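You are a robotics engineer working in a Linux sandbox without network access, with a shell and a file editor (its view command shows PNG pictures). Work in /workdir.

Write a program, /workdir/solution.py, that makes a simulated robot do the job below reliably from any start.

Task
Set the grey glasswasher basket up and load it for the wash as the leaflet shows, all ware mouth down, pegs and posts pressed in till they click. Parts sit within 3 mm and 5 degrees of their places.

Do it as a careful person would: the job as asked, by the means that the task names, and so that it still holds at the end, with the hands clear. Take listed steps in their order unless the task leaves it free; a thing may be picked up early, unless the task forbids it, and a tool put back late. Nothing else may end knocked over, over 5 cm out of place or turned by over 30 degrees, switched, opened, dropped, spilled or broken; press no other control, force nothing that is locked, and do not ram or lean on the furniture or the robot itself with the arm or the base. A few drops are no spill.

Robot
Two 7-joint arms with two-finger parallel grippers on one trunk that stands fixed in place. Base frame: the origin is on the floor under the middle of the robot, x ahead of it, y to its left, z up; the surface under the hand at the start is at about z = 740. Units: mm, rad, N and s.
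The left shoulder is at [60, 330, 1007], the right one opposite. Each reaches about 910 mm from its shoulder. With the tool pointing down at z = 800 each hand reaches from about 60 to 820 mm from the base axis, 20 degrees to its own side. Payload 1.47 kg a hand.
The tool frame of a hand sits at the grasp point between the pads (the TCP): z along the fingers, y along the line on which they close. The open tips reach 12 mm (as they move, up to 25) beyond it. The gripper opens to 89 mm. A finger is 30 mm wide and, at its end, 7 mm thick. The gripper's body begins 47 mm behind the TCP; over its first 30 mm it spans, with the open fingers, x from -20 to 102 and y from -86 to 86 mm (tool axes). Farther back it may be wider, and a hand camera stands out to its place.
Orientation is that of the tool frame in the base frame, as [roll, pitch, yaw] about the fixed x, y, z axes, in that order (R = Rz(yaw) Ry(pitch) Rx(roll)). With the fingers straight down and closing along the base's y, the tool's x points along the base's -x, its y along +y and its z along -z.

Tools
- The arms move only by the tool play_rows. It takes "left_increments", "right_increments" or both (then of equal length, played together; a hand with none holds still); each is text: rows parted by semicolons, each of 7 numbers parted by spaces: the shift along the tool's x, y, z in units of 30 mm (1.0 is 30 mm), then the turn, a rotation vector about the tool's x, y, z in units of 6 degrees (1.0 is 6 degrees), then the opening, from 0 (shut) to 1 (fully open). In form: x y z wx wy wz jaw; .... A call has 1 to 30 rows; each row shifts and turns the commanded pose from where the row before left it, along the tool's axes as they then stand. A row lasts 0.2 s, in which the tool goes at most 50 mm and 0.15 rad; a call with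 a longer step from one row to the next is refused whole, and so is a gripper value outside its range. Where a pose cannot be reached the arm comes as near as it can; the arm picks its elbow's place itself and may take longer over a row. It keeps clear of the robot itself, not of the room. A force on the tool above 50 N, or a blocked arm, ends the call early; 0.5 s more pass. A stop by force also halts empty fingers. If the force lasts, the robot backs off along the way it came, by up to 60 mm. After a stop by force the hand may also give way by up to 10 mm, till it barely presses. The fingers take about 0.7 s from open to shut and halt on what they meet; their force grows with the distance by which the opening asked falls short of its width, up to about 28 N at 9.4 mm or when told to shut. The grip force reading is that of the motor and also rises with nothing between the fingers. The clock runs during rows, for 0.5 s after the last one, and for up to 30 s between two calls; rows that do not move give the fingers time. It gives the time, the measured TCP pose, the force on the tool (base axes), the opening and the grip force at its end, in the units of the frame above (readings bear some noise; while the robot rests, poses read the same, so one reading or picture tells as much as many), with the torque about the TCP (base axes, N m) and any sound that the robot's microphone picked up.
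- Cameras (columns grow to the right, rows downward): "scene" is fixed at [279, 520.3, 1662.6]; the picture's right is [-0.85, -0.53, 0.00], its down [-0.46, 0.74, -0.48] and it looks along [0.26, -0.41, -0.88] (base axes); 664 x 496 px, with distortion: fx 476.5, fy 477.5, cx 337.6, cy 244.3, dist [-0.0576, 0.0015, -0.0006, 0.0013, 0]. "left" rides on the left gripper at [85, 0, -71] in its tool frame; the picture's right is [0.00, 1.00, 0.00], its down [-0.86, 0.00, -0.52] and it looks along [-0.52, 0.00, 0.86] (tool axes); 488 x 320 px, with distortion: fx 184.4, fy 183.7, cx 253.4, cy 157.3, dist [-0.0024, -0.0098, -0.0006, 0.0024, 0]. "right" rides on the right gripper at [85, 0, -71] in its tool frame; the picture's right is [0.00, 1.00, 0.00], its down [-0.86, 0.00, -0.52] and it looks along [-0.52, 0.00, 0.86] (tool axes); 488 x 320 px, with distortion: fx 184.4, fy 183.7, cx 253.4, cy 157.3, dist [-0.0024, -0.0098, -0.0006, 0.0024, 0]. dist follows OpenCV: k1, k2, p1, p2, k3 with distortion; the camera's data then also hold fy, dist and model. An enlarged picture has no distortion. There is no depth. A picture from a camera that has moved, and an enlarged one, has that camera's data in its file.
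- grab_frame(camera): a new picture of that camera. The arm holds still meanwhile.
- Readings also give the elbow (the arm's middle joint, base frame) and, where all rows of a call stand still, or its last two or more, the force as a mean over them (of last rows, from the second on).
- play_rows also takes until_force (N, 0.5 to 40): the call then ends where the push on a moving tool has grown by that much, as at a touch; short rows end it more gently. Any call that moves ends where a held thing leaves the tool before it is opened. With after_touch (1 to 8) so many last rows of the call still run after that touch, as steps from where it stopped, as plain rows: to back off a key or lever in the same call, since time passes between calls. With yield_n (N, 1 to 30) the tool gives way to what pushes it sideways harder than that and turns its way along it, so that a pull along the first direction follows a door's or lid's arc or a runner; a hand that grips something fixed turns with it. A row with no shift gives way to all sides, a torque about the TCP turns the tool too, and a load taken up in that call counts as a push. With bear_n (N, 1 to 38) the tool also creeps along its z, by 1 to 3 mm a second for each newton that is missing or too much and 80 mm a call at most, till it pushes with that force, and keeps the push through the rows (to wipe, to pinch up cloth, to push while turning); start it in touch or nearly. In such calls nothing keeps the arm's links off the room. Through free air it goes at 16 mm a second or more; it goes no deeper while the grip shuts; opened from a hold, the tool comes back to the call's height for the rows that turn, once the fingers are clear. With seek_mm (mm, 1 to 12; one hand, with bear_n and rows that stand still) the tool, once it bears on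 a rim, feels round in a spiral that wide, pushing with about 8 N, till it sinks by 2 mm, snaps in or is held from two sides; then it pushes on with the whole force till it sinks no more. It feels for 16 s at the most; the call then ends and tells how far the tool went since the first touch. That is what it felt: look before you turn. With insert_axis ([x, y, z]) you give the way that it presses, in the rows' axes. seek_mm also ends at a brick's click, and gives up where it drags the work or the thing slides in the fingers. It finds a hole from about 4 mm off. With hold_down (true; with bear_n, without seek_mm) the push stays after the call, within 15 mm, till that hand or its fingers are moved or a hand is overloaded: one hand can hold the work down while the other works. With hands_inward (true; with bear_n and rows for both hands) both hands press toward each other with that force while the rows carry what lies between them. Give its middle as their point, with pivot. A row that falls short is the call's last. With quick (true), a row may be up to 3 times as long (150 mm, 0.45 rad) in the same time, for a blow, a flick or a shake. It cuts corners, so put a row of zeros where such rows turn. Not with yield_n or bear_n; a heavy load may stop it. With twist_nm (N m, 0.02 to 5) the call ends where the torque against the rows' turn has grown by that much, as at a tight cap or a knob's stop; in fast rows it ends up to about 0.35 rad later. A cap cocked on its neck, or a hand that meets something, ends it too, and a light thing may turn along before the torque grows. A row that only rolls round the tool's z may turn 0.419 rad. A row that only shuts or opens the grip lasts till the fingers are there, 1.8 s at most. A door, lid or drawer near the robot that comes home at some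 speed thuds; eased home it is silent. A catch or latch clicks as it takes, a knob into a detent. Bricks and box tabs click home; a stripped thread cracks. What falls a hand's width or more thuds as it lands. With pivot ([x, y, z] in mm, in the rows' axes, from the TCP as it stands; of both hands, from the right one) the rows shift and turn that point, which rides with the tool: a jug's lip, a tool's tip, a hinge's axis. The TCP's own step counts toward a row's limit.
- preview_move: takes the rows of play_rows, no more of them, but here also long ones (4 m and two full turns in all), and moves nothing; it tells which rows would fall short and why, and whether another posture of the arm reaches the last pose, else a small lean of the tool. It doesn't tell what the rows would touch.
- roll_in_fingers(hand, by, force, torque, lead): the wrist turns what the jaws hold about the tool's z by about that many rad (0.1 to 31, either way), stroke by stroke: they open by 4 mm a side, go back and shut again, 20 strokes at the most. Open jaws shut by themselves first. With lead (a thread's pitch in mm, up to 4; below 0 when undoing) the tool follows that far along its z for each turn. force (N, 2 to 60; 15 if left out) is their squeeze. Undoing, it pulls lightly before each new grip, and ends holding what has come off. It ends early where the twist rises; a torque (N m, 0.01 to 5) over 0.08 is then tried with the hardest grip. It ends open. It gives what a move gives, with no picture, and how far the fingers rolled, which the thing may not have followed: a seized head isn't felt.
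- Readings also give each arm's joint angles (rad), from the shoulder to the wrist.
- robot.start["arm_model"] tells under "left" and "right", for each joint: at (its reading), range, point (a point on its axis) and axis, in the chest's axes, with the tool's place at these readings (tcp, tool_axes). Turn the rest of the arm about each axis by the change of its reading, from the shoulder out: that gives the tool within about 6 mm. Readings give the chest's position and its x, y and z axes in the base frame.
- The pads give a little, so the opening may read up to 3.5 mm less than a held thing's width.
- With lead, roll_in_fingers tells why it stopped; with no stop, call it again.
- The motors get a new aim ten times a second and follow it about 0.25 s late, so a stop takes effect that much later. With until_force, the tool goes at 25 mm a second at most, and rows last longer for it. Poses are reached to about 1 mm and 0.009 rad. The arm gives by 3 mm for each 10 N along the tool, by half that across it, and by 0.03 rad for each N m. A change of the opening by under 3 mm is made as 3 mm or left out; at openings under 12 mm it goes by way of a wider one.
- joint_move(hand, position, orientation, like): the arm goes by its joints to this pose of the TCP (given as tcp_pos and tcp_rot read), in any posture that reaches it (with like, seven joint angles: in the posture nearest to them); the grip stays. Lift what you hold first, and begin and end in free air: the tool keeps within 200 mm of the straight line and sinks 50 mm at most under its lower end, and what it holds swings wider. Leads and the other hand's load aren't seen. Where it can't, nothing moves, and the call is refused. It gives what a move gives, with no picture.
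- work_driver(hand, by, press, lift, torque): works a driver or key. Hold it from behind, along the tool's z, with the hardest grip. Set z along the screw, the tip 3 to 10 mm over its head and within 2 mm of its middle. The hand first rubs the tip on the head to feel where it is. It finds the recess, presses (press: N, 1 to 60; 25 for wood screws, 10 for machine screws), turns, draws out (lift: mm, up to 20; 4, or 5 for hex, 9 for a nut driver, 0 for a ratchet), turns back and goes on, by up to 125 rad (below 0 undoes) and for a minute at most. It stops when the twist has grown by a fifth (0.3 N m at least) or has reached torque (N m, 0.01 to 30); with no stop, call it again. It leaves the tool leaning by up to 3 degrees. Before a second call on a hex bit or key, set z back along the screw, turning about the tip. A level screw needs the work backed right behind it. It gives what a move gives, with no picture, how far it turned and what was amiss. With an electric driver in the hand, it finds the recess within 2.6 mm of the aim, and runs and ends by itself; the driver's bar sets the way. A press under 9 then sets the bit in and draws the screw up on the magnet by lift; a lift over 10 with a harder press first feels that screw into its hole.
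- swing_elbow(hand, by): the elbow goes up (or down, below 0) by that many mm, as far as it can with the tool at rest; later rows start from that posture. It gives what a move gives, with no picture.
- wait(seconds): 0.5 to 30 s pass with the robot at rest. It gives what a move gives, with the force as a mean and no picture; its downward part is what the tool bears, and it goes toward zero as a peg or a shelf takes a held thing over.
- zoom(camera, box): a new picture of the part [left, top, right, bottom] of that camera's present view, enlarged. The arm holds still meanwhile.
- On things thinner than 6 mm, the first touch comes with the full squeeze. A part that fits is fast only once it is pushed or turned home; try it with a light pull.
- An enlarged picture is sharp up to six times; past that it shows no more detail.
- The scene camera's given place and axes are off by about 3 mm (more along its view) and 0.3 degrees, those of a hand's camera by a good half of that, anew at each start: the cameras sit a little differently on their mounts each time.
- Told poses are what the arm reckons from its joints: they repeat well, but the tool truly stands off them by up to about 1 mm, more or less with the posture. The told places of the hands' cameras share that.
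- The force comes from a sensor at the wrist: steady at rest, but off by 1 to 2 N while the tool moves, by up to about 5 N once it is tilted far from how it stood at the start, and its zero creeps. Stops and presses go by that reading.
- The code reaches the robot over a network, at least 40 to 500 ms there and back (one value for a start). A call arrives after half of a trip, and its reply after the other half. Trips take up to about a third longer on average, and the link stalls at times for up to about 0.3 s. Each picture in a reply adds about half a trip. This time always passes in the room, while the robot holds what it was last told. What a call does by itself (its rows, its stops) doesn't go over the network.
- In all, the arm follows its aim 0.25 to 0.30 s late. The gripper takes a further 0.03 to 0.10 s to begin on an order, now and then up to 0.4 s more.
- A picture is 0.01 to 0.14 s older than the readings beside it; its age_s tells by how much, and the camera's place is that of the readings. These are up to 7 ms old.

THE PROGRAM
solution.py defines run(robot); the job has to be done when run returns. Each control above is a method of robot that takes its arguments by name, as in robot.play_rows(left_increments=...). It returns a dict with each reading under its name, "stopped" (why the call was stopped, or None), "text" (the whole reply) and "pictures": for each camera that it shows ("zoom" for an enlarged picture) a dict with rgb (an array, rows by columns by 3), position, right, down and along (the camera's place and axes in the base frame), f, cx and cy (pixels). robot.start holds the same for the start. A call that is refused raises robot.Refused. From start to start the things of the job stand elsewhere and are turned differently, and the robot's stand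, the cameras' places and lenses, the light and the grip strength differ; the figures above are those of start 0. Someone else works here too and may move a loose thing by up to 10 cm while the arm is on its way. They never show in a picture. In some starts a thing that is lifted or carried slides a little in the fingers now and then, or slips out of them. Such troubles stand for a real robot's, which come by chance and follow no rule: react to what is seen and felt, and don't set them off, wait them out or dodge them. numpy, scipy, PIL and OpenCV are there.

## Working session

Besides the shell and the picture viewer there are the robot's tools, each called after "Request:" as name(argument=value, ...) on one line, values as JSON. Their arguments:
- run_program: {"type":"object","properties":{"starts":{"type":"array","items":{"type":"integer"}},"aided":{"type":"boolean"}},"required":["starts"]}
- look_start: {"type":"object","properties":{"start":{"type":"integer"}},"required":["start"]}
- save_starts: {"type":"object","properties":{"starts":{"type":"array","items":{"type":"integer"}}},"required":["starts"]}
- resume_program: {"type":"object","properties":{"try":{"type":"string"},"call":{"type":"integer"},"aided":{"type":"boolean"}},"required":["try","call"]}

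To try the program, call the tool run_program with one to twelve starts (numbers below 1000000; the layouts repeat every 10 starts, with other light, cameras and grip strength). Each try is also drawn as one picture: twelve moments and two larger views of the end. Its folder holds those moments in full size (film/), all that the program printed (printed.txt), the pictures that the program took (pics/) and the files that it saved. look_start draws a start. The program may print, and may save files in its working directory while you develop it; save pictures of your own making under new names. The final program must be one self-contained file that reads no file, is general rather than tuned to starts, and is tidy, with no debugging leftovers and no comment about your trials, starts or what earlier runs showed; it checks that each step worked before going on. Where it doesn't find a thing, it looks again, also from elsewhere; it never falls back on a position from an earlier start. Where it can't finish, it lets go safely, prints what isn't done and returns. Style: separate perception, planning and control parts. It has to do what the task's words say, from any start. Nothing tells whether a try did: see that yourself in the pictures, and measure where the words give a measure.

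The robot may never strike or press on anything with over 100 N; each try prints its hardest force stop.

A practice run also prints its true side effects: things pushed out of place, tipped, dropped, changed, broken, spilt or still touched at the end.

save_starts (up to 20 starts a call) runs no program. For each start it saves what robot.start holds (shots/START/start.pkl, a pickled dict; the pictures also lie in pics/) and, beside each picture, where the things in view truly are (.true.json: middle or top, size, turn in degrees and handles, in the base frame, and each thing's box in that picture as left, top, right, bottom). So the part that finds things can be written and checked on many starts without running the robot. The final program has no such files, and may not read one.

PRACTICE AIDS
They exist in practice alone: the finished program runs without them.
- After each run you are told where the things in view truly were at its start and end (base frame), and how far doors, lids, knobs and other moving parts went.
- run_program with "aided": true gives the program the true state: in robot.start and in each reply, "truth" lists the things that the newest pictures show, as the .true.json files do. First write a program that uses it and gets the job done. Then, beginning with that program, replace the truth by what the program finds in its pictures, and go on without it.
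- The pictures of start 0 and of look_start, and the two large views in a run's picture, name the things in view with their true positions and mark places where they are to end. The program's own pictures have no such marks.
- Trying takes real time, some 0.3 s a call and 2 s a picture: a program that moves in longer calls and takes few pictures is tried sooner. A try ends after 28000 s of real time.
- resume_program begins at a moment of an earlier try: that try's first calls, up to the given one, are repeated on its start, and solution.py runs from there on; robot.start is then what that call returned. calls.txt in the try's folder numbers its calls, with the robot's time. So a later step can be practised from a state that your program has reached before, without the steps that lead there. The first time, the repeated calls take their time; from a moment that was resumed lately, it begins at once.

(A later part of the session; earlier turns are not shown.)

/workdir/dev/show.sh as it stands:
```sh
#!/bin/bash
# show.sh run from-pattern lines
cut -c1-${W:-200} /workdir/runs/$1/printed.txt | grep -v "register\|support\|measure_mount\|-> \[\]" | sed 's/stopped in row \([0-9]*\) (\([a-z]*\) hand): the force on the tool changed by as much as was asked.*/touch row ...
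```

```bash
cd /workdir && dev/show.sh 013_start5 "pick red peg" 75; grep -h "judge\|^[a-z].*: the" runs/013_start*/printed.txt | sed 's/.*judge//; s/\[v.*ERR//' | head -40
```

```text
[ 269 #138] > pick red peg
[ 269 #138] > survey red peg 0
[ 304 #158] fit r77 [v54 v56 v57 v58 v59 v61] -> <holder [ 639.4 -172.2 746.7] ax[ 0. -0. 1.] yaw-4.6 s0.50> 
[ 304 #158] find_round r78 red peg [v54 v56 v57 v58 v59 v61] [-409.2 370.8] 6 -> [<red peg [572.8 -45.8 755.7] ax[-0.79 -0.61 -0.07] yaw-51.9 s0.92> <red peg [ 506.8 -351.3 758.4] ax[-0.01 -0.86
[ 304 #158] find_round r79 green peg [v54 v56 v57 v58 v59 v61] [-409.2 370.8] 6 -> [<green peg [648.4 338.9 744. ] ax[ 0.26 -0.02 0.96] yaw-2.1 s0.41>] (43s)
[ 304 #158] find_round r80 orange peg [v54 v56 v57 v58 v59 v61] [-409.2 370.8] 6 -> [<orange peg [ 503.8 -269.8 757.4] ax[-0.98 0.17 0.12] yaw72.0 s0.90> <orange peg [538.2 332.8 752.3] ax[-0.
[ 304 #158] > inspect <red peg [572.8 -45.8 755.7] ax[-0.79 -0.61 -0.07] yaw-51.9 s0.92>
[ 344 #163] fit r81 [v62 v63] -> <holder [ 638.8 -172.8 746.7] ax[ 0. -0. 1.] yaw-4.4 s0.83> 
[ 344 #163] find_round r82 red peg [v62 v63] [-107.55 2.45] 3 -> [<red peg [571.5 -46.2 756.8] ax[-0.81 -0.59 0.03] yaw-53.1 s0.99>] (2s)
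[ 344 #163] find_round r85 post [v62 v63] [-107.55 2.45] 3 -> [<post [540.3 -61.9 762.3] ax[-0.12 0.96 -0.26] yaw6.5 s0.94>] (5s)
[ 344 #163] plan_pick r86 red peg -> [1.82 <G p[ 6.4 17.7 -18. ] z[-0.34 -0.94 0. ] w7.7/20.7 c0.30>] (4s)
[ 344 #163] plan_pick r87 red peg -> [6.88 <G p[ 6.4 17.7 -18. ] z[-0.34 -0.94 0. ] w7.7/20.7 c0.30>] (7s)
[ 358 #166] fit r88 [v62 v63 v64] -> <red peg [571.6 -46.3 756.8] ax[-0.81 -0.59 0.04] yaw-52.9 s1.00> 
[ 366 #170] feel right [ -0.84 -0.8 -29.98] 4 -> 30.53 of 30.0 f4 F=[-0.2 -0.3 -0.1] q=[-0.14 0.95 0.89 1.54 -0.8 1.09 0.33] (5s)
[ 367 #171] grip right -> None w=8.0 F=[ 0. -0.4 0.1] (2s)
[ 369 #172] feel right [ 0. 0. 24.] 4 -> 24.70 of 24.0 f20 F=[ 0. -0.5 -0.1] q=[-0.16 0.93 0.93 1.54 -0.79 1.13 0.33] (4s)
[ 369 #172] plan_place r90 red peg -> [inf None] 
[ 369 #172] plan_handover r91 red peg -> [<T [ 520. -120. 889.8] z[0. 0.77 0.64] x[-0.94 -0.22 0.27]> <G p[ 0. -0. 30.1] z[-0. 0. -1.] w18.0/30.0 c0.00>] (4s)
[ 369 #172] > hand_over right red peg <T [ 520. -120. 889.8] z[0. 0.77 0.64] x[-0.94 -0.22 0.27]> <G p[ 0. -0. 30.1] z[-0. 0. -1.] w18.0/30.0 c0.00>
[ 382 #177] find_in_hand r92 [v65 v66] -> <red peg [ 520.4 -119.2 890.6] ax[-0.02 0.78 0.63] yaw-165.9 s1.00> 
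[ 388 #180] feel left [ 0.68 -23.33 -18.85] 4 -> 30.16 of 30.0 f4 F=[-1.7 -1.1 -3. ] q=[-0.04 0.47 0.72 1.97 1.03 0.49 0.22] (6s)
[ 390 #181] grip left -> None w=17.8 F=[-1.8 -1. -3. ] (2s)
[ 393 #185] find_in_hand r93 [v67 v68] -> <red peg [ 520.2 -120. 890.6] ax[-0.01 0.77 0.63] yaw-166.5 s0.96> 
[ 400 #187] change_posture right -> None (6s)
[ 400 #187] plan_place r94 red peg -> [0.00 <T [725.2 275.1 820.1] z[ 0.01 -0.02 -1. ] x[ 1. -0.1 0.01]>] 
[ 400 #187] > seat left red peg <T [725.2 275.1 820.1] z[ 0.01 -0.02 -1. ] x[ 1. -0.1 0.01]>
[ 410 #191] find_in_hand r97 [v69 v70] -> <red peg [726.2 274.4 821.1] ax[-0.02 0.02 1. ] yaw164.8 s0.99> 
[ 412 #195] find_in_hand r100 [v71 v72] -> <red peg [725.5 274.5 810. ] ax[0. 0. 1.] yaw164.6 s0.94> 
[ 415 #196] ~ play_rows touch row 10
[ 415 #196] feel left [ -0. -0. -23.16] 5 -> 13.00 of 23.2 f5 F=[ 0.3 -0.5 -1.7] q=[-0. 0.85 0.15 1.19 -0.14 1.12 0.06] (7s)
[ 420 #197] feel left [ -0. -0. -21.16] 1 -> 3.70 of 21.2 f36 F=[-8.7 0.7 21.6] q=[-0. 0.86 0.15 1.19 -0.14 1.1 0.06] (14s)
[ 424 #201] fit r103 [v73 v74] -> <red peg [727.2 273.9 793.5] ax[-0.04 -0. 1. ] yaw165.1 s0.99> 
[ 424 #201] judge red peg [v73 v74] -> None <red peg [ 71.7 123.3 3.7] ax[-0.04 -0. 1. ] yaw165.2 s0.99> ERR [ 1.67 -0.34 3.66] 
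[ 424 #201] > pick green peg
[ 424 #201] > inspect <green peg [648.4 338.9 744. ] ax[ 0.26 -0.02 0.96] yaw-2.1 s0.41>
[ 438 #206] find_round r106 orange peg [v75 v76] 3 -> [<orange peg [644.1 403.3 763.1] ax[ 0.72 -0.69 0.04] yaw45.7 s0.49>] (2s)
[ 438 #206] find_round r107 post [v75 v76] 3 -> [<post [594.7 279.1 746.8] ax[-0.21 -0.05 0.98] yaw-4.4 s0.51> <post [674.2 282.9 787.4] ax[ 0.99 -0.09 0.06] yaw-159.6 s0.46> <post [642.4 284.7 
[ 438 #206] > survey green peg 0
[ 476 #222] fit r108 [v77 v78 v79 v80 v81 v82] -> <holder [ 639.8 -172.4 746.7] ax[ 0. -0. 1.] yaw-4.4 s0.51> 
[ 476 #222] find_round r109 green peg [v77 v78 v79 v80 v81 v82] [-409.2 370.8] 6 -> [<green peg [ 456.4 -181. 747.3] ax[-0.09 1. -0.02] yaw5.1 s0.90> <green peg [635.7 328.3 783.5] ax[ 0.21 
[ 476 #222] find_round r110 orange peg [v77 v78 v79 v80 v81 v82] [-409.2 370.8] 6 -> [<orange peg [ 503.9 -269.4 760.9] ax[-0.99 0.13 -0.03] yaw74.5 s0.99> <orange peg [530.2 327. 768. ] ax[ 0
[ 476 #222] > inspect <green peg [ 456.4 -181. 747.3] ax[-0.09 1. -0.02] yaw5.1 s0.90>
[ 518 #227] find_round r112 green peg [v83 v84] [-225.09 -115.09] 3 -> [<green peg [ 455.8 -181.3 749.1] ax[-0.07 1. -0. ] yaw3.8 s0.97>] (2s)
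[ 518 #227] find_round r114 post [v83 v84] [-225.09 -115.09] 3 -> [<post [453.2 -68.3 743. ] ax[ 0.17 -0.97 0.2 ] yaw9.3 s0.57> <post [ 353.8 -147. 742.6] ax[ 0.93 -0.26 0.26] yaw61.9 s0.47>] 
[ 518 #227] plan_pick r115 green peg -> [2.00 <G p[ -0. -18.9 -18. ] z[0. 1. 0.] w7.7/20.7 c0.15>] (11s)
[ 518 #227] plan_pick r116 green peg -> [6.77 <G p[ -0. -19.1 -0.5] z[0. 1. 0.] w18.0/31.0 c0.15>] (6s)
[ 547 #230] fit r117 [v83 v84 v85] -> <green peg [ 455.7 -181.2 749. ] ax[-0.07 1. -0. ] yaw3.9 s0.96> 
[ 554 #233] feel right [ -1.42 -0.19 -29.97] 4 -> 30.54 of 30.0 f4 F=[-0.2 -0.5 0.1] q=[-0.43 0.32 0.72 2.39 -0.37 0.58 -1.05] (4s)
[ 555 #234] grip right -> None w=8.0 F=[-0.1 -0.5 0.1] (2s)
[ 557 #235] feel right [ 0. 0. 24.] 4 -> 24.10 of 24.0 f20 F=[-0.1 -0.4 0.1] q=[-0.47 0.25 0.78 2.38 -0.27 0.65 -1.13] (3s)
[ 557 #235] plan_place r119 green peg -> [inf None] 
[ 557 #235] plan_handover r120 green peg -> [<T [ 520. -120. 889.8] z[0. 0.77 0.64] x[ 1. -0. 0.]> <G p[-0. 0. 30.1] z[ 0. -0. -1.] w18.0/30.0 c0.00>] (3s)
[ 557 #235] > hand_over right green peg <T [ 520. -120. 889.8] z[0. 0.77 0.64] x[ 1. -0. 0.]> <G p[-0. 0. 30.1] z[ 0. -0. -1.] w18.0/30.0 c0.00>
[ 569 #240] find_in_hand r121 [v86 v87] -> <green peg [ 519.4 -120.2 889.5] ax[0.02 0.75 0.66] yaw-0.9 s0.94> 
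[ 575 #243] feel left [ -0.6 -22.48 -19.86] 4 -> 30.68 of 30.0 f4 F=[-1.4 -1.3 -3.3] q=[0.35 0.4 0.27 1.9 1.11 0.68 0.76] (3s)
[ 576 #244] grip left -> None w=17.8 F=[-0.5 -1.1 -3.6] 
[ 579 #248] find_in_hand r122 [v88 v89] -> <green peg [ 519.1 -120.3 889.7] ax[0. 0.74 0.68] yaw-0.1 s0.94> 
[ 584 #249] plan_place r123 green peg -> [0.02 <T [656.8 274.1 819.3] z[-0.02 0.02 -1. ] x[ 0.87 -0.5 -0.03]>] 
[ 584 #249] > seat left green peg <T [656.8 274.1 819.3] z[-0.02 0.02 -1. ] x[ 0.87 -0.5 -0.03]>
[ 594 #253] find_in_hand r126 [v90 v91] -> <green peg [654.1 274.5 821.6] ax[-0. 0.01 1. ] yaw-90.1 s0.89> 
[ 596 #257] find_in_hand r129 [v92 v93] -> <green peg [655.7 274.8 810. ] ax[-0. -0.01 1. ] yaw-90.1 s0.90> 
[ 599 #258] ~ play_rows touch row 9
[ 599 #258] feel left [ -0. -0. -23.14] 5 -> 11.40 of 23.1 f5 F=[ 0. -0.9 -0.9] q=[ 0.11 0.61 -0.01 1.59 -0.03 0.96 -0.4 ] (4s)
green peg: the green peg did not go in
[ 600 #259] plan_place r130 green peg -> [0.00 <T [659.3 274.6 820. ] z[-0.03 0.01 -1. ] x[ 1. 0. -0.03]>] 
[ 600 #259] > seat left green peg <T [659.3 274.6 820. ] z[-0.03 0.01 -1. ] x[ 1. 0. -0.03]>
[ 614 #264] find_in_hand r133 [v94 v95] -> <green peg [656.7 273.8 822.2] ax[-0.01 0.01 1. ] yaw-60.3 s0.94> 
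[ 617 #269] find_in_hand r136 [v96 v97] -> <green peg [655.7 274.3 809.4] ax[ 0.02 -0.01 1. ] yaw-60.3 s0.94> 
[ 620 #270] ~ play_rows touch row 9
[ 620 #270] feel left [ -0. -0. -22.58] 5 -> 10.30 of 22.6 f5 F=[ 0.2 -0.7 -1.4] q=[ 0.17 0.63 -0.09 1.57 0.04 1. 0.08] (5s)
green peg: the green peg did not go in
[ 620 #271] plan_place r137 green peg -> [0.02 <T [657.6 272.2 819.3] z[-0.01 0.03 -1. ] x[ 0.87 -0.49 -0.03]>] 
[ 620 #271] > seat left green peg <T [657.6 272.2 819.3] z[-0.01 0.03 -1. ] x[ 0.87 -0.49 -0.03]>
[ 634 #276] find_in_hand r140 [v98 v99] -> <green peg [654.6 274.2 821.2] ax[-0.03 -0. 1. ] yaw-90.2 s0.90> 
[ 636 #280] find_in_hand r143 [v100 v101] -> <green peg [655.7 274.9 809.8] ax[ 0. -0.01 1. ] yaw-90.3 s0.90> 
  far long divider  [ 0.26 -1.83  0.46] 
  near long divider  [-0.83 -2.45  0.38] 
  left cross divider  [ 0.26 -0.44  0.11] 
  right cross divider  [0.42 0.91 0.24] 
red peg: the fingers met something on their way in
red peg: the red peg did not go in
red peg: the red peg did not go in
red peg: the red peg did not go in
red peg: the red peg did not go in
red peg: the red peg did not go in
  far long divider  [0.53 1.92 0.37] 
  near long divider  [-0.21 -2.33 -1.58] 
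  left cross divider  [ 0.28  0.02 -0.06] 
  right cross divider  [0.51 0.53 0.27] 
red peg: the red peg lies where it can't be taken
red peg: the red peg lies where it can't be taken
red peg: the red peg lies where it can't be taken
red peg: the red peg lies where it can't be taken
red peg: the red peg lies where it can't be taken
red peg: the red peg lies where it can't be taken
red peg: the red peg lies where it can't be taken
red peg: the red peg lies where it can't be taken
red peg: the red peg lies where it can't be taken
red peg: the red peg lies where it can't be taken
  far long divider  [0.31 1.8  0.28] 
  near long divider  [0.06 0.03 1.12] 
  left cross divider  [-0.28  0.58  0.25] 
  right cross divider  [1.33 0.28 1.01] 
  red peg  [ 1.67 -0.34  3.66] 
green peg: the green peg did not go in
green peg: the green peg did not go in
green peg: the green peg did not go in
green peg: the green peg did not go in
green peg: the green peg did not go in
green peg: the green peg did not go in
green peg: the green peg did not go in
green peg: the green peg did not go in
far long divider: the right hand did not get there
  far long divider  [-0.65 -2.79  0.51] 
  near long divider  [-0.73 -1.37 -0.15] 
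```

```bash
cd /workdir && ls && wc -l src/*.py dev/* && cat src/10_geometry.py src/20_things.py
```

```text
dev
pics
runs
shots
solution.py
src
start0
tmp
   167 src/10_geometry.py
   191 src/20_things.py
   523 src/30_perception.py
    96 src/40_kinematics.py
   425 src/50_planning.py
   170 src/60_control.py
   328 src/65_skills.py
    55 src/70_job.py
     2 dev/build.sh
   102 dev/dbg.py
    13 dev/e1.py
    13 dev/e2.py
    44 dev/e3.py
    43 dev/e4.py
    24 dev/e5.py
    19 dev/e6.py
    38 dev/exlib.py
    52 dev/fitdev.py
    23 dev/kin0.py
    38 dev/kinlib.py
     2 dev/lim.py
    30 dev/meas.py
    30 dev/off.py
     3 dev/show.sh
  2431 total
"""Set the glasswasher basket up and load it as its leaflet shows.

The file has five parts: geometry, the things of the job, perception, planning
and control, followed by the job itself. Units are mm, N and rad; a pose is a
4 x 4 matrix in the robot's base frame unless its name says otherwise.
"""
import itertools
from dataclasses import dataclass, field
from functools import cached_property, lru_cache

import cv2
import numpy as np
from scipy import ndimage
from scipy.spatial.transform import Rotation

# =============================================================================
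# Geometry
# =============================================================================

X, Y, Z = np.eye(3)
DEG = np.pi / 180


def unit(vector):
    vector = np.asarray(vector, float)
    return vector / np.maximum(np.linalg.norm(vector, axis=-1, keepdims=True), 1e-12)


def turn(rotvec):
    """Rotation matrix of a rotation vector."""
    return cv2.Rodrigues(np.asarray(rotvec, float))[0]


def rotvec_of(matrix):
    return Rotation.from_matrix(matrix).as_rotvec()


def angle_between(a, b):
    return float(np.arccos(np.clip(unit(a) @ unit(b), -1, 1)))


def make_pose(origin=(0, 0, 0), axes=np.eye(3)):
    pose = np.eye(4)
    pose[:3, :3], pose[:3, 3] = axes, origin
    return pose


def axes_along(z_axis, x_hint=X):
    """Right-handed axes with the given z, and x as near to the hint as may be."""
    z = unit(z_axis)
    x = x_hint - z * (z @ x_hint)
    if np.linalg.norm(x) < 1e-3:
        x = np.cross(z, np.roll(x_hint, 1))
    x = unit(x)
    return np.column_stack([x, np.cross(z, x), z])


def pointing_down(yaw, tilt=0.0):
    """Tool axes with the camera towards `yaw`; a positive tilt lifts the camera."""
    return turn(Z * yaw) @ turn(X * np.pi) @ turn(Y * tilt)


def shifted(pose, offset):
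    return make_pose(pose[:3, 3] + offset, pose[:3, :3])


def inverse(pose):
    return make_pose(-pose[:3, :3].T @ pose[:3, 3], pose[:3, :3].T)


def carry(pose, points):
    return np.asarray(points, float) @ pose[:3, :3].T + pose[:3, 3]


def yaw_of(pose):
    return float(np.arctan2(pose[1, 0], pose[0, 0]))


def pose_gap(a, b):
    """Distance and angle between two poses."""
    return (float(np.linalg.norm(a[:3, 3] - b[:3, 3])),
            float(np.linalg.norm(rotvec_of(a[:3, :3].T @ b[:3, :3]))))


def circle(radius, count, z=0.0):
    angles = np.arange(count) * 2 * np.pi / count
    return np.column_stack([radius * np.cos(angles), radius * np.sin(angles), np.full(count, z)])


def lattice(*axes):
    """All combinations of the given coordinates, one to a row."""
    return np.stack(np.meshgrid(*axes, indexing="ij"), -1).reshape(-1, len(axes)).astype(float)


@dataclass
class Solid:
    """A box, or a cylinder about its own z, given by its middle and half sizes."""
    pose: np.ndarray
    half: np.ndarray
    round: bool = False

    @staticmethod
    def box(xs, ys, zs):
        limits = np.array([xs, ys, zs], float)
        return Solid(make_pose(limits.mean(1)), np.ptp(limits, axis=1) / 2)

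    @staticmethod
    def rod(x, y, zs, radius):
        half = np.array([radius, radius, abs(zs[1] - zs[0]) / 2])
        return Solid(make_pose((x, y, np.mean(zs))), half, True)

    @cached_property
    def extent(self):
        return float(np.linalg.norm(self.half))

    @property
    def top(self):
        return self.corners()[:, 2].max()

    def at(self, pose):
        return Solid(pose @ self.pose, self.half, self.round)

    def local(self, points):
        return (points - self.pose[:3, 3]) @ self.pose[:3, :3]

    def corners(self):
        return carry(self.pose, lattice(*[(-h, h) for h in self.half]))

    def skin(self, spacing):
        """Points spread over the faces of the bounding box."""
        points = lattice(*[np.linspace(-h, h, int(np.ceil(2 * h / spacing)) + 1) for h in self.half])
        return carry(self.pose, points[(np.abs(points) > self.half - 1e-6).any(1)])

    def distance(self, points):
        """Signed distance of points from the surface."""
        local = self.local(points)
        if self.round:
            over = np.stack([np.hypot(local[..., 0], local[..., 1]), np.abs(local[..., 2])], -1) - self.half[1:]
        else:
            over = np.abs(local) - self.half
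        return np.linalg.norm(np.maximum(over, 0), axis=-1) + np.minimum(over.max(-1), 0)

    def hides(self, eye, points, margin=0.0):
        """Whether the lines from the eye to the points pass through the solid."""
        start = self.local(eye)
        way = self.local(points) - start
        way = np.where(np.abs(way) < 1e-9, 1e-9, way)
        half = self.half + margin
        a, b = (-half - start) / way, (half - start) / way
        enter, leave = np.maximum(np.minimum(a, b).max(-1), 0), np.minimum(np.maximum(a, b).min(-1), 0.995)
        if self.round:
            square = (way[..., :2] ** 2).sum(-1)
            nearest = -(way[..., :2] @ start[:2]) / square
            spread = nearest ** 2 - (start[:2] @ start[:2] - half[0] ** 2) / square
            root = np.sqrt(np.maximum(spread, 0))
            enter, leave = np.maximum(enter, nearest - root), np.minimum(leave, nearest + root)
        return enter < leave


def clearance(points, solids):
    """Distance of each point from the nearest of the solids."""
    result = np.full(points.shape[:-1], 1e3)
    for solid in solids:
        result = np.minimum(result, solid.distance(points))
    return result


# =============================================================================
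# The things of the job and the gripper
# =============================================================================

@dataclass(eq=False)
class Kind:
    """The shape of a thing in its own frame, whose z points up once it is in place."""
    name: str
    colour: str
    solids: list
    pieces: list = field(default_factory=list)  # convex corner sets that make the silhouette
    marks: tuple = None                         # points on flat edges, and their outward directions
    profile: np.ndarray = None                  # z and radius of a round body, from the foot up
    stem: tuple = None                          # length and radius of the spigot under it

    @property
    def radius(self):
        return self.profile[:, 1].max()

    @property
    def height(self):
        return self.profile[-1, 0]

    def radius_at(self, z):
        return np.interp(z, *self.profile.T)


@dataclass(eq=False)
class Thing:
    kind: Kind
    pose: np.ndarray
    score: float = 0.0

    @property
    def axis(self):
        return self.pose[:3, 2]

    @property
    def middle(self):
        return carry(self.pose, self.kind.solids[0].pose[:3, 3])

    @property
    def solids(self):
        return [solid.at(self.pose) for solid in self.kind.solids]

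    def at(self, frame):
        return Thing(self.kind, frame @ self.pose, self.score)


def revolved(profile):
    return np.vstack([circle(radius, 40, z) for z, radius in profile])


def spigot_part(name, colour, profile, length, radius):
    """A peg or post; its origin is the middle of the shoulder."""
    stem = [(-length, radius - 1.5), (1.5 - length, radius), (0, radius)]
    solids = [Solid.rod(0, 0, (0, profile[-1][0]), profile[0][1]), Solid.rod(0, 0, (-length, 0), radius)]
    return Kind(name, colour, solids, [revolved(profile), revolved(stem)],
                profile=np.array(profile, float), stem=(length, radius))


def ware(name, colour, height):
    """A tumbler, mouth down; its origin is the middle of the mouth."""
    profile = [(0, 29), (height - 5, 23.4), (height, 21.6)]
    levels = np.linspace(0, height, 4)
    solids = [Solid.rod(0, 0, levels[[k, k + 1]], np.interp(levels[k], *np.transpose(profile))) for k in (1, 0, 2)]
    return Kind(name, colour, solids, [revolved(profile)], profile=np.array(profile, float))


def divider(name, colour, length):
    """A divider along its x; its origin is the middle of the upper edge."""
    plate = Solid.box((-length / 2, length / 2), (-1.5, 1.5), (-DIVIDER_HEIGHT, 0))
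    return Kind(name, colour, [plate], [plate.corners()])


def ring_marks(x, y, z, radius, outward=1):
    directions = circle(1, 32)
    return directions * radius + (x, y, z), directions * outward


def line_marks(start, end, outward, spacing=4.0):
    count = int(np.linalg.norm(np.subtract(end, start)) / spacing)
    return np.linspace(start, end, count), np.tile(np.array(outward, float), (count, 1))


def joined(marks):
    return tuple(np.vstack(column) for column in zip(*marks))


TABLE_GUESS = 740.0
SAFE_HEIGHT = 135.0     # over the table: clear of all that stands on it but the leaflet
TRAY_HEIGHT = 4.0
DIVIDER_HEIGHT = 46.0
BASKET_HEIGHT = 50.0
BASKET_DEPTH = 42.0
POST_SOCKETS = [(115.0, 121.0), (115.0, -121.0), (-115.0, 121.0), (-115.0, -121.0)]
PEG_SOCKETS = [(70.0, 123.6), (0.0, 123.6), (-70.0, 123.6)]


def basket_kind():
    """The basket; its origin is the middle of the rim, the peg sockets lie towards +y."""
    depth = (-BASKET_HEIGHT, 0)
    solids = [Solid.box((-110, 110), (-116, 116), (-BASKET_HEIGHT, -BASKET_DEPTH))]
    marks = []
    for side in (-1, 1):
        solids += [Solid.box((side * 105, side * 110), (-116, 116), depth),
                   Solid.box((-110, 110), (side * 111, side * 116), depth)]
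        for offset, outward in ((0, -side), (5.1, side)):
            x, y = side * (105 + offset), side * (111 + offset)
            marks += [line_marks((x, -102, 0), (x, 102, 0), outward * X),
                      line_marks((-96, y, 0), (96, y, 0), outward * Y)]
    for sockets, outer, bore, chamfer in ((POST_SOCKETS, 11.9, 6.2, 2.0), (PEG_SOCKETS, 8.3, 4.2, 1.5)):
        for x, y in sockets:
            solids.append(Solid.rod(x, y, depth, outer))
            marks += [ring_marks(x, y, 0, outer), ring_marks(x, y, -chamfer, bore, -1)]
    return Kind("basket", "light", solids, marks=joined(marks))


FLOOR_GIVE = 1.5        # fingertips may come this much nearer to a floor than to anything else
HOLDER_HEIGHT = 8.0
HOLDER_POST_CUPS = [(-57.3, y) for y in (-87.0, -29.0, 29.0, 87.0)]
HOLDER_PEG_CUPS = [(-115.5, y) for y in (-58.0, 0.0, 58.0)]


def holder_kind():
    """The board the parts come on; its origin lies on the plate under the nearest divider."""
    solids = [Solid.box((-138, 168), (-112, 112), (-HOLDER_HEIGHT, -FLOOR_GIVE))]
    solids += [Solid.box((x - 6, x + 6), (y - 8, y + 8), (0, 13)) for x in (0, 50, 100, 150) for y in (-79, 79)]
    marks = []
    for cups, outer, bore, top in ((HOLDER_POST_CUPS, 10.8, 6.8, 15.5), (HOLDER_PEG_CUPS, 7.9, 4.8, 12.5)):
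        for x, y in cups:
            solids.append(Solid.rod(x, y, (0, top), outer))
            marks += [ring_marks(x, y, top, outer), ring_marks(x, y, top - 1, bore, -1)]
    return Kind("holder", "light", solids, marks=joined(marks))


BASKET = basket_kind()
HOLDER = holder_kind()
LONG_DIVIDER = divider("long divider", "blue", 221)
CROSS_DIVIDER = divider("cross divider", "yellow", 209)
PEGS = [spigot_part(f"{colour} peg", colour, [(0, 9), (17.5, 9), (22, 5.5)], 12, 3.85)
        for colour in ("red", "green", "orange")]
POST = spigot_part("post", "dark", [(0, 11), (51, 11), (56, 7.7)], 14, 5.85)
WARE = [ware("red beaker", "red", 76), ware("green glass", "green", 80), ware("amber glass", "orange", 74)]

LEAFLET_LEAN = 18 * DEG

PAD_HALF_WIDTH = 16.0
FULL_OPENING = 88.9
APPROACH = 55.0
CAMERA_PLACE = np.array([85.0, 0.0, -71.0])
CAMERA_AXIS = np.array([-0.518, 0.0, 0.855])


def tip_reach(opening):
    """How far the fingertips stand beyond the TCP; they swing on links 55 mm long."""
    return np.sqrt(55.0 ** 2 - (opening / 2 - 9) ** 2) - 29.9


def finger_solids(opening):
    """Pad, rib and knuckle of both fingers, in the tool frame."""
    tip, face = tip_reach(opening), opening / 2
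    sizes = ((PAD_HALF_WIDTH, 6.5, 42, 0), (8.5, 13, 42, 6), (14.5, 17, 54, 40))
    return [Solid.box((-half, half), (side * face, side * (face + thick)), (tip - back, tip - front))
            for half, thick, back, front in sizes for side in (-1, 1)]


def body_solids(opening):
    """Finger links, housing, camera and wrist, in the tool frame."""
    tip, face = tip_reach(opening), opening / 2
    links = [Solid.box((-14.5, 14.5), (side * (face + 8), side * (face + reach)), (tip - back, tip - front))
             for reach, back, front in ((30, 66, 48), (42, 100, 58)) for side in (-1, 1)]
    return links + [Solid.box((-32, 32), (-54, 54), (-150, -47)), Solid.box((-58, -30), (-22, 22), (-122, -82)),
                    Solid.box((30, 88), (-8, 8), (-130, -102)), Solid.box((-45, 45), (-45, 45), (-290, -150))]


CAMERA_SOLID = Solid.box((72, 109), (-16, 16), (-102, -65))


def open_fingers_kind():
    """The outline of the open fingers as their own camera sees it, laid into the planes of the pads."""
    edges = (((-10, 10.35), (12, 10.35), (0, 1)), ((-14.5, 6), (-14.5, -20), (-1, 0)),
             ((25.15, -4), (25.15, -15), (1, 0)), ((19.2, 5.4), (23.5, 0.4), (0.76, 0.65)))
    marks = [line_marks((*start, side * FULL_OPENING / 2), (*end, side * FULL_OPENING / 2), (*outward, 0), 0.7)
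             for start, end, outward in edges for side in (-1, 1)]
    return Kind("fingers", "dark", [Solid.box((-1, 1), (-1, 1), (-1, 1))], marks=joined(marks))


OPEN_FINGERS = Thing(open_fingers_kind(), make_pose(axes=turn(X * np.pi / 2)))
```

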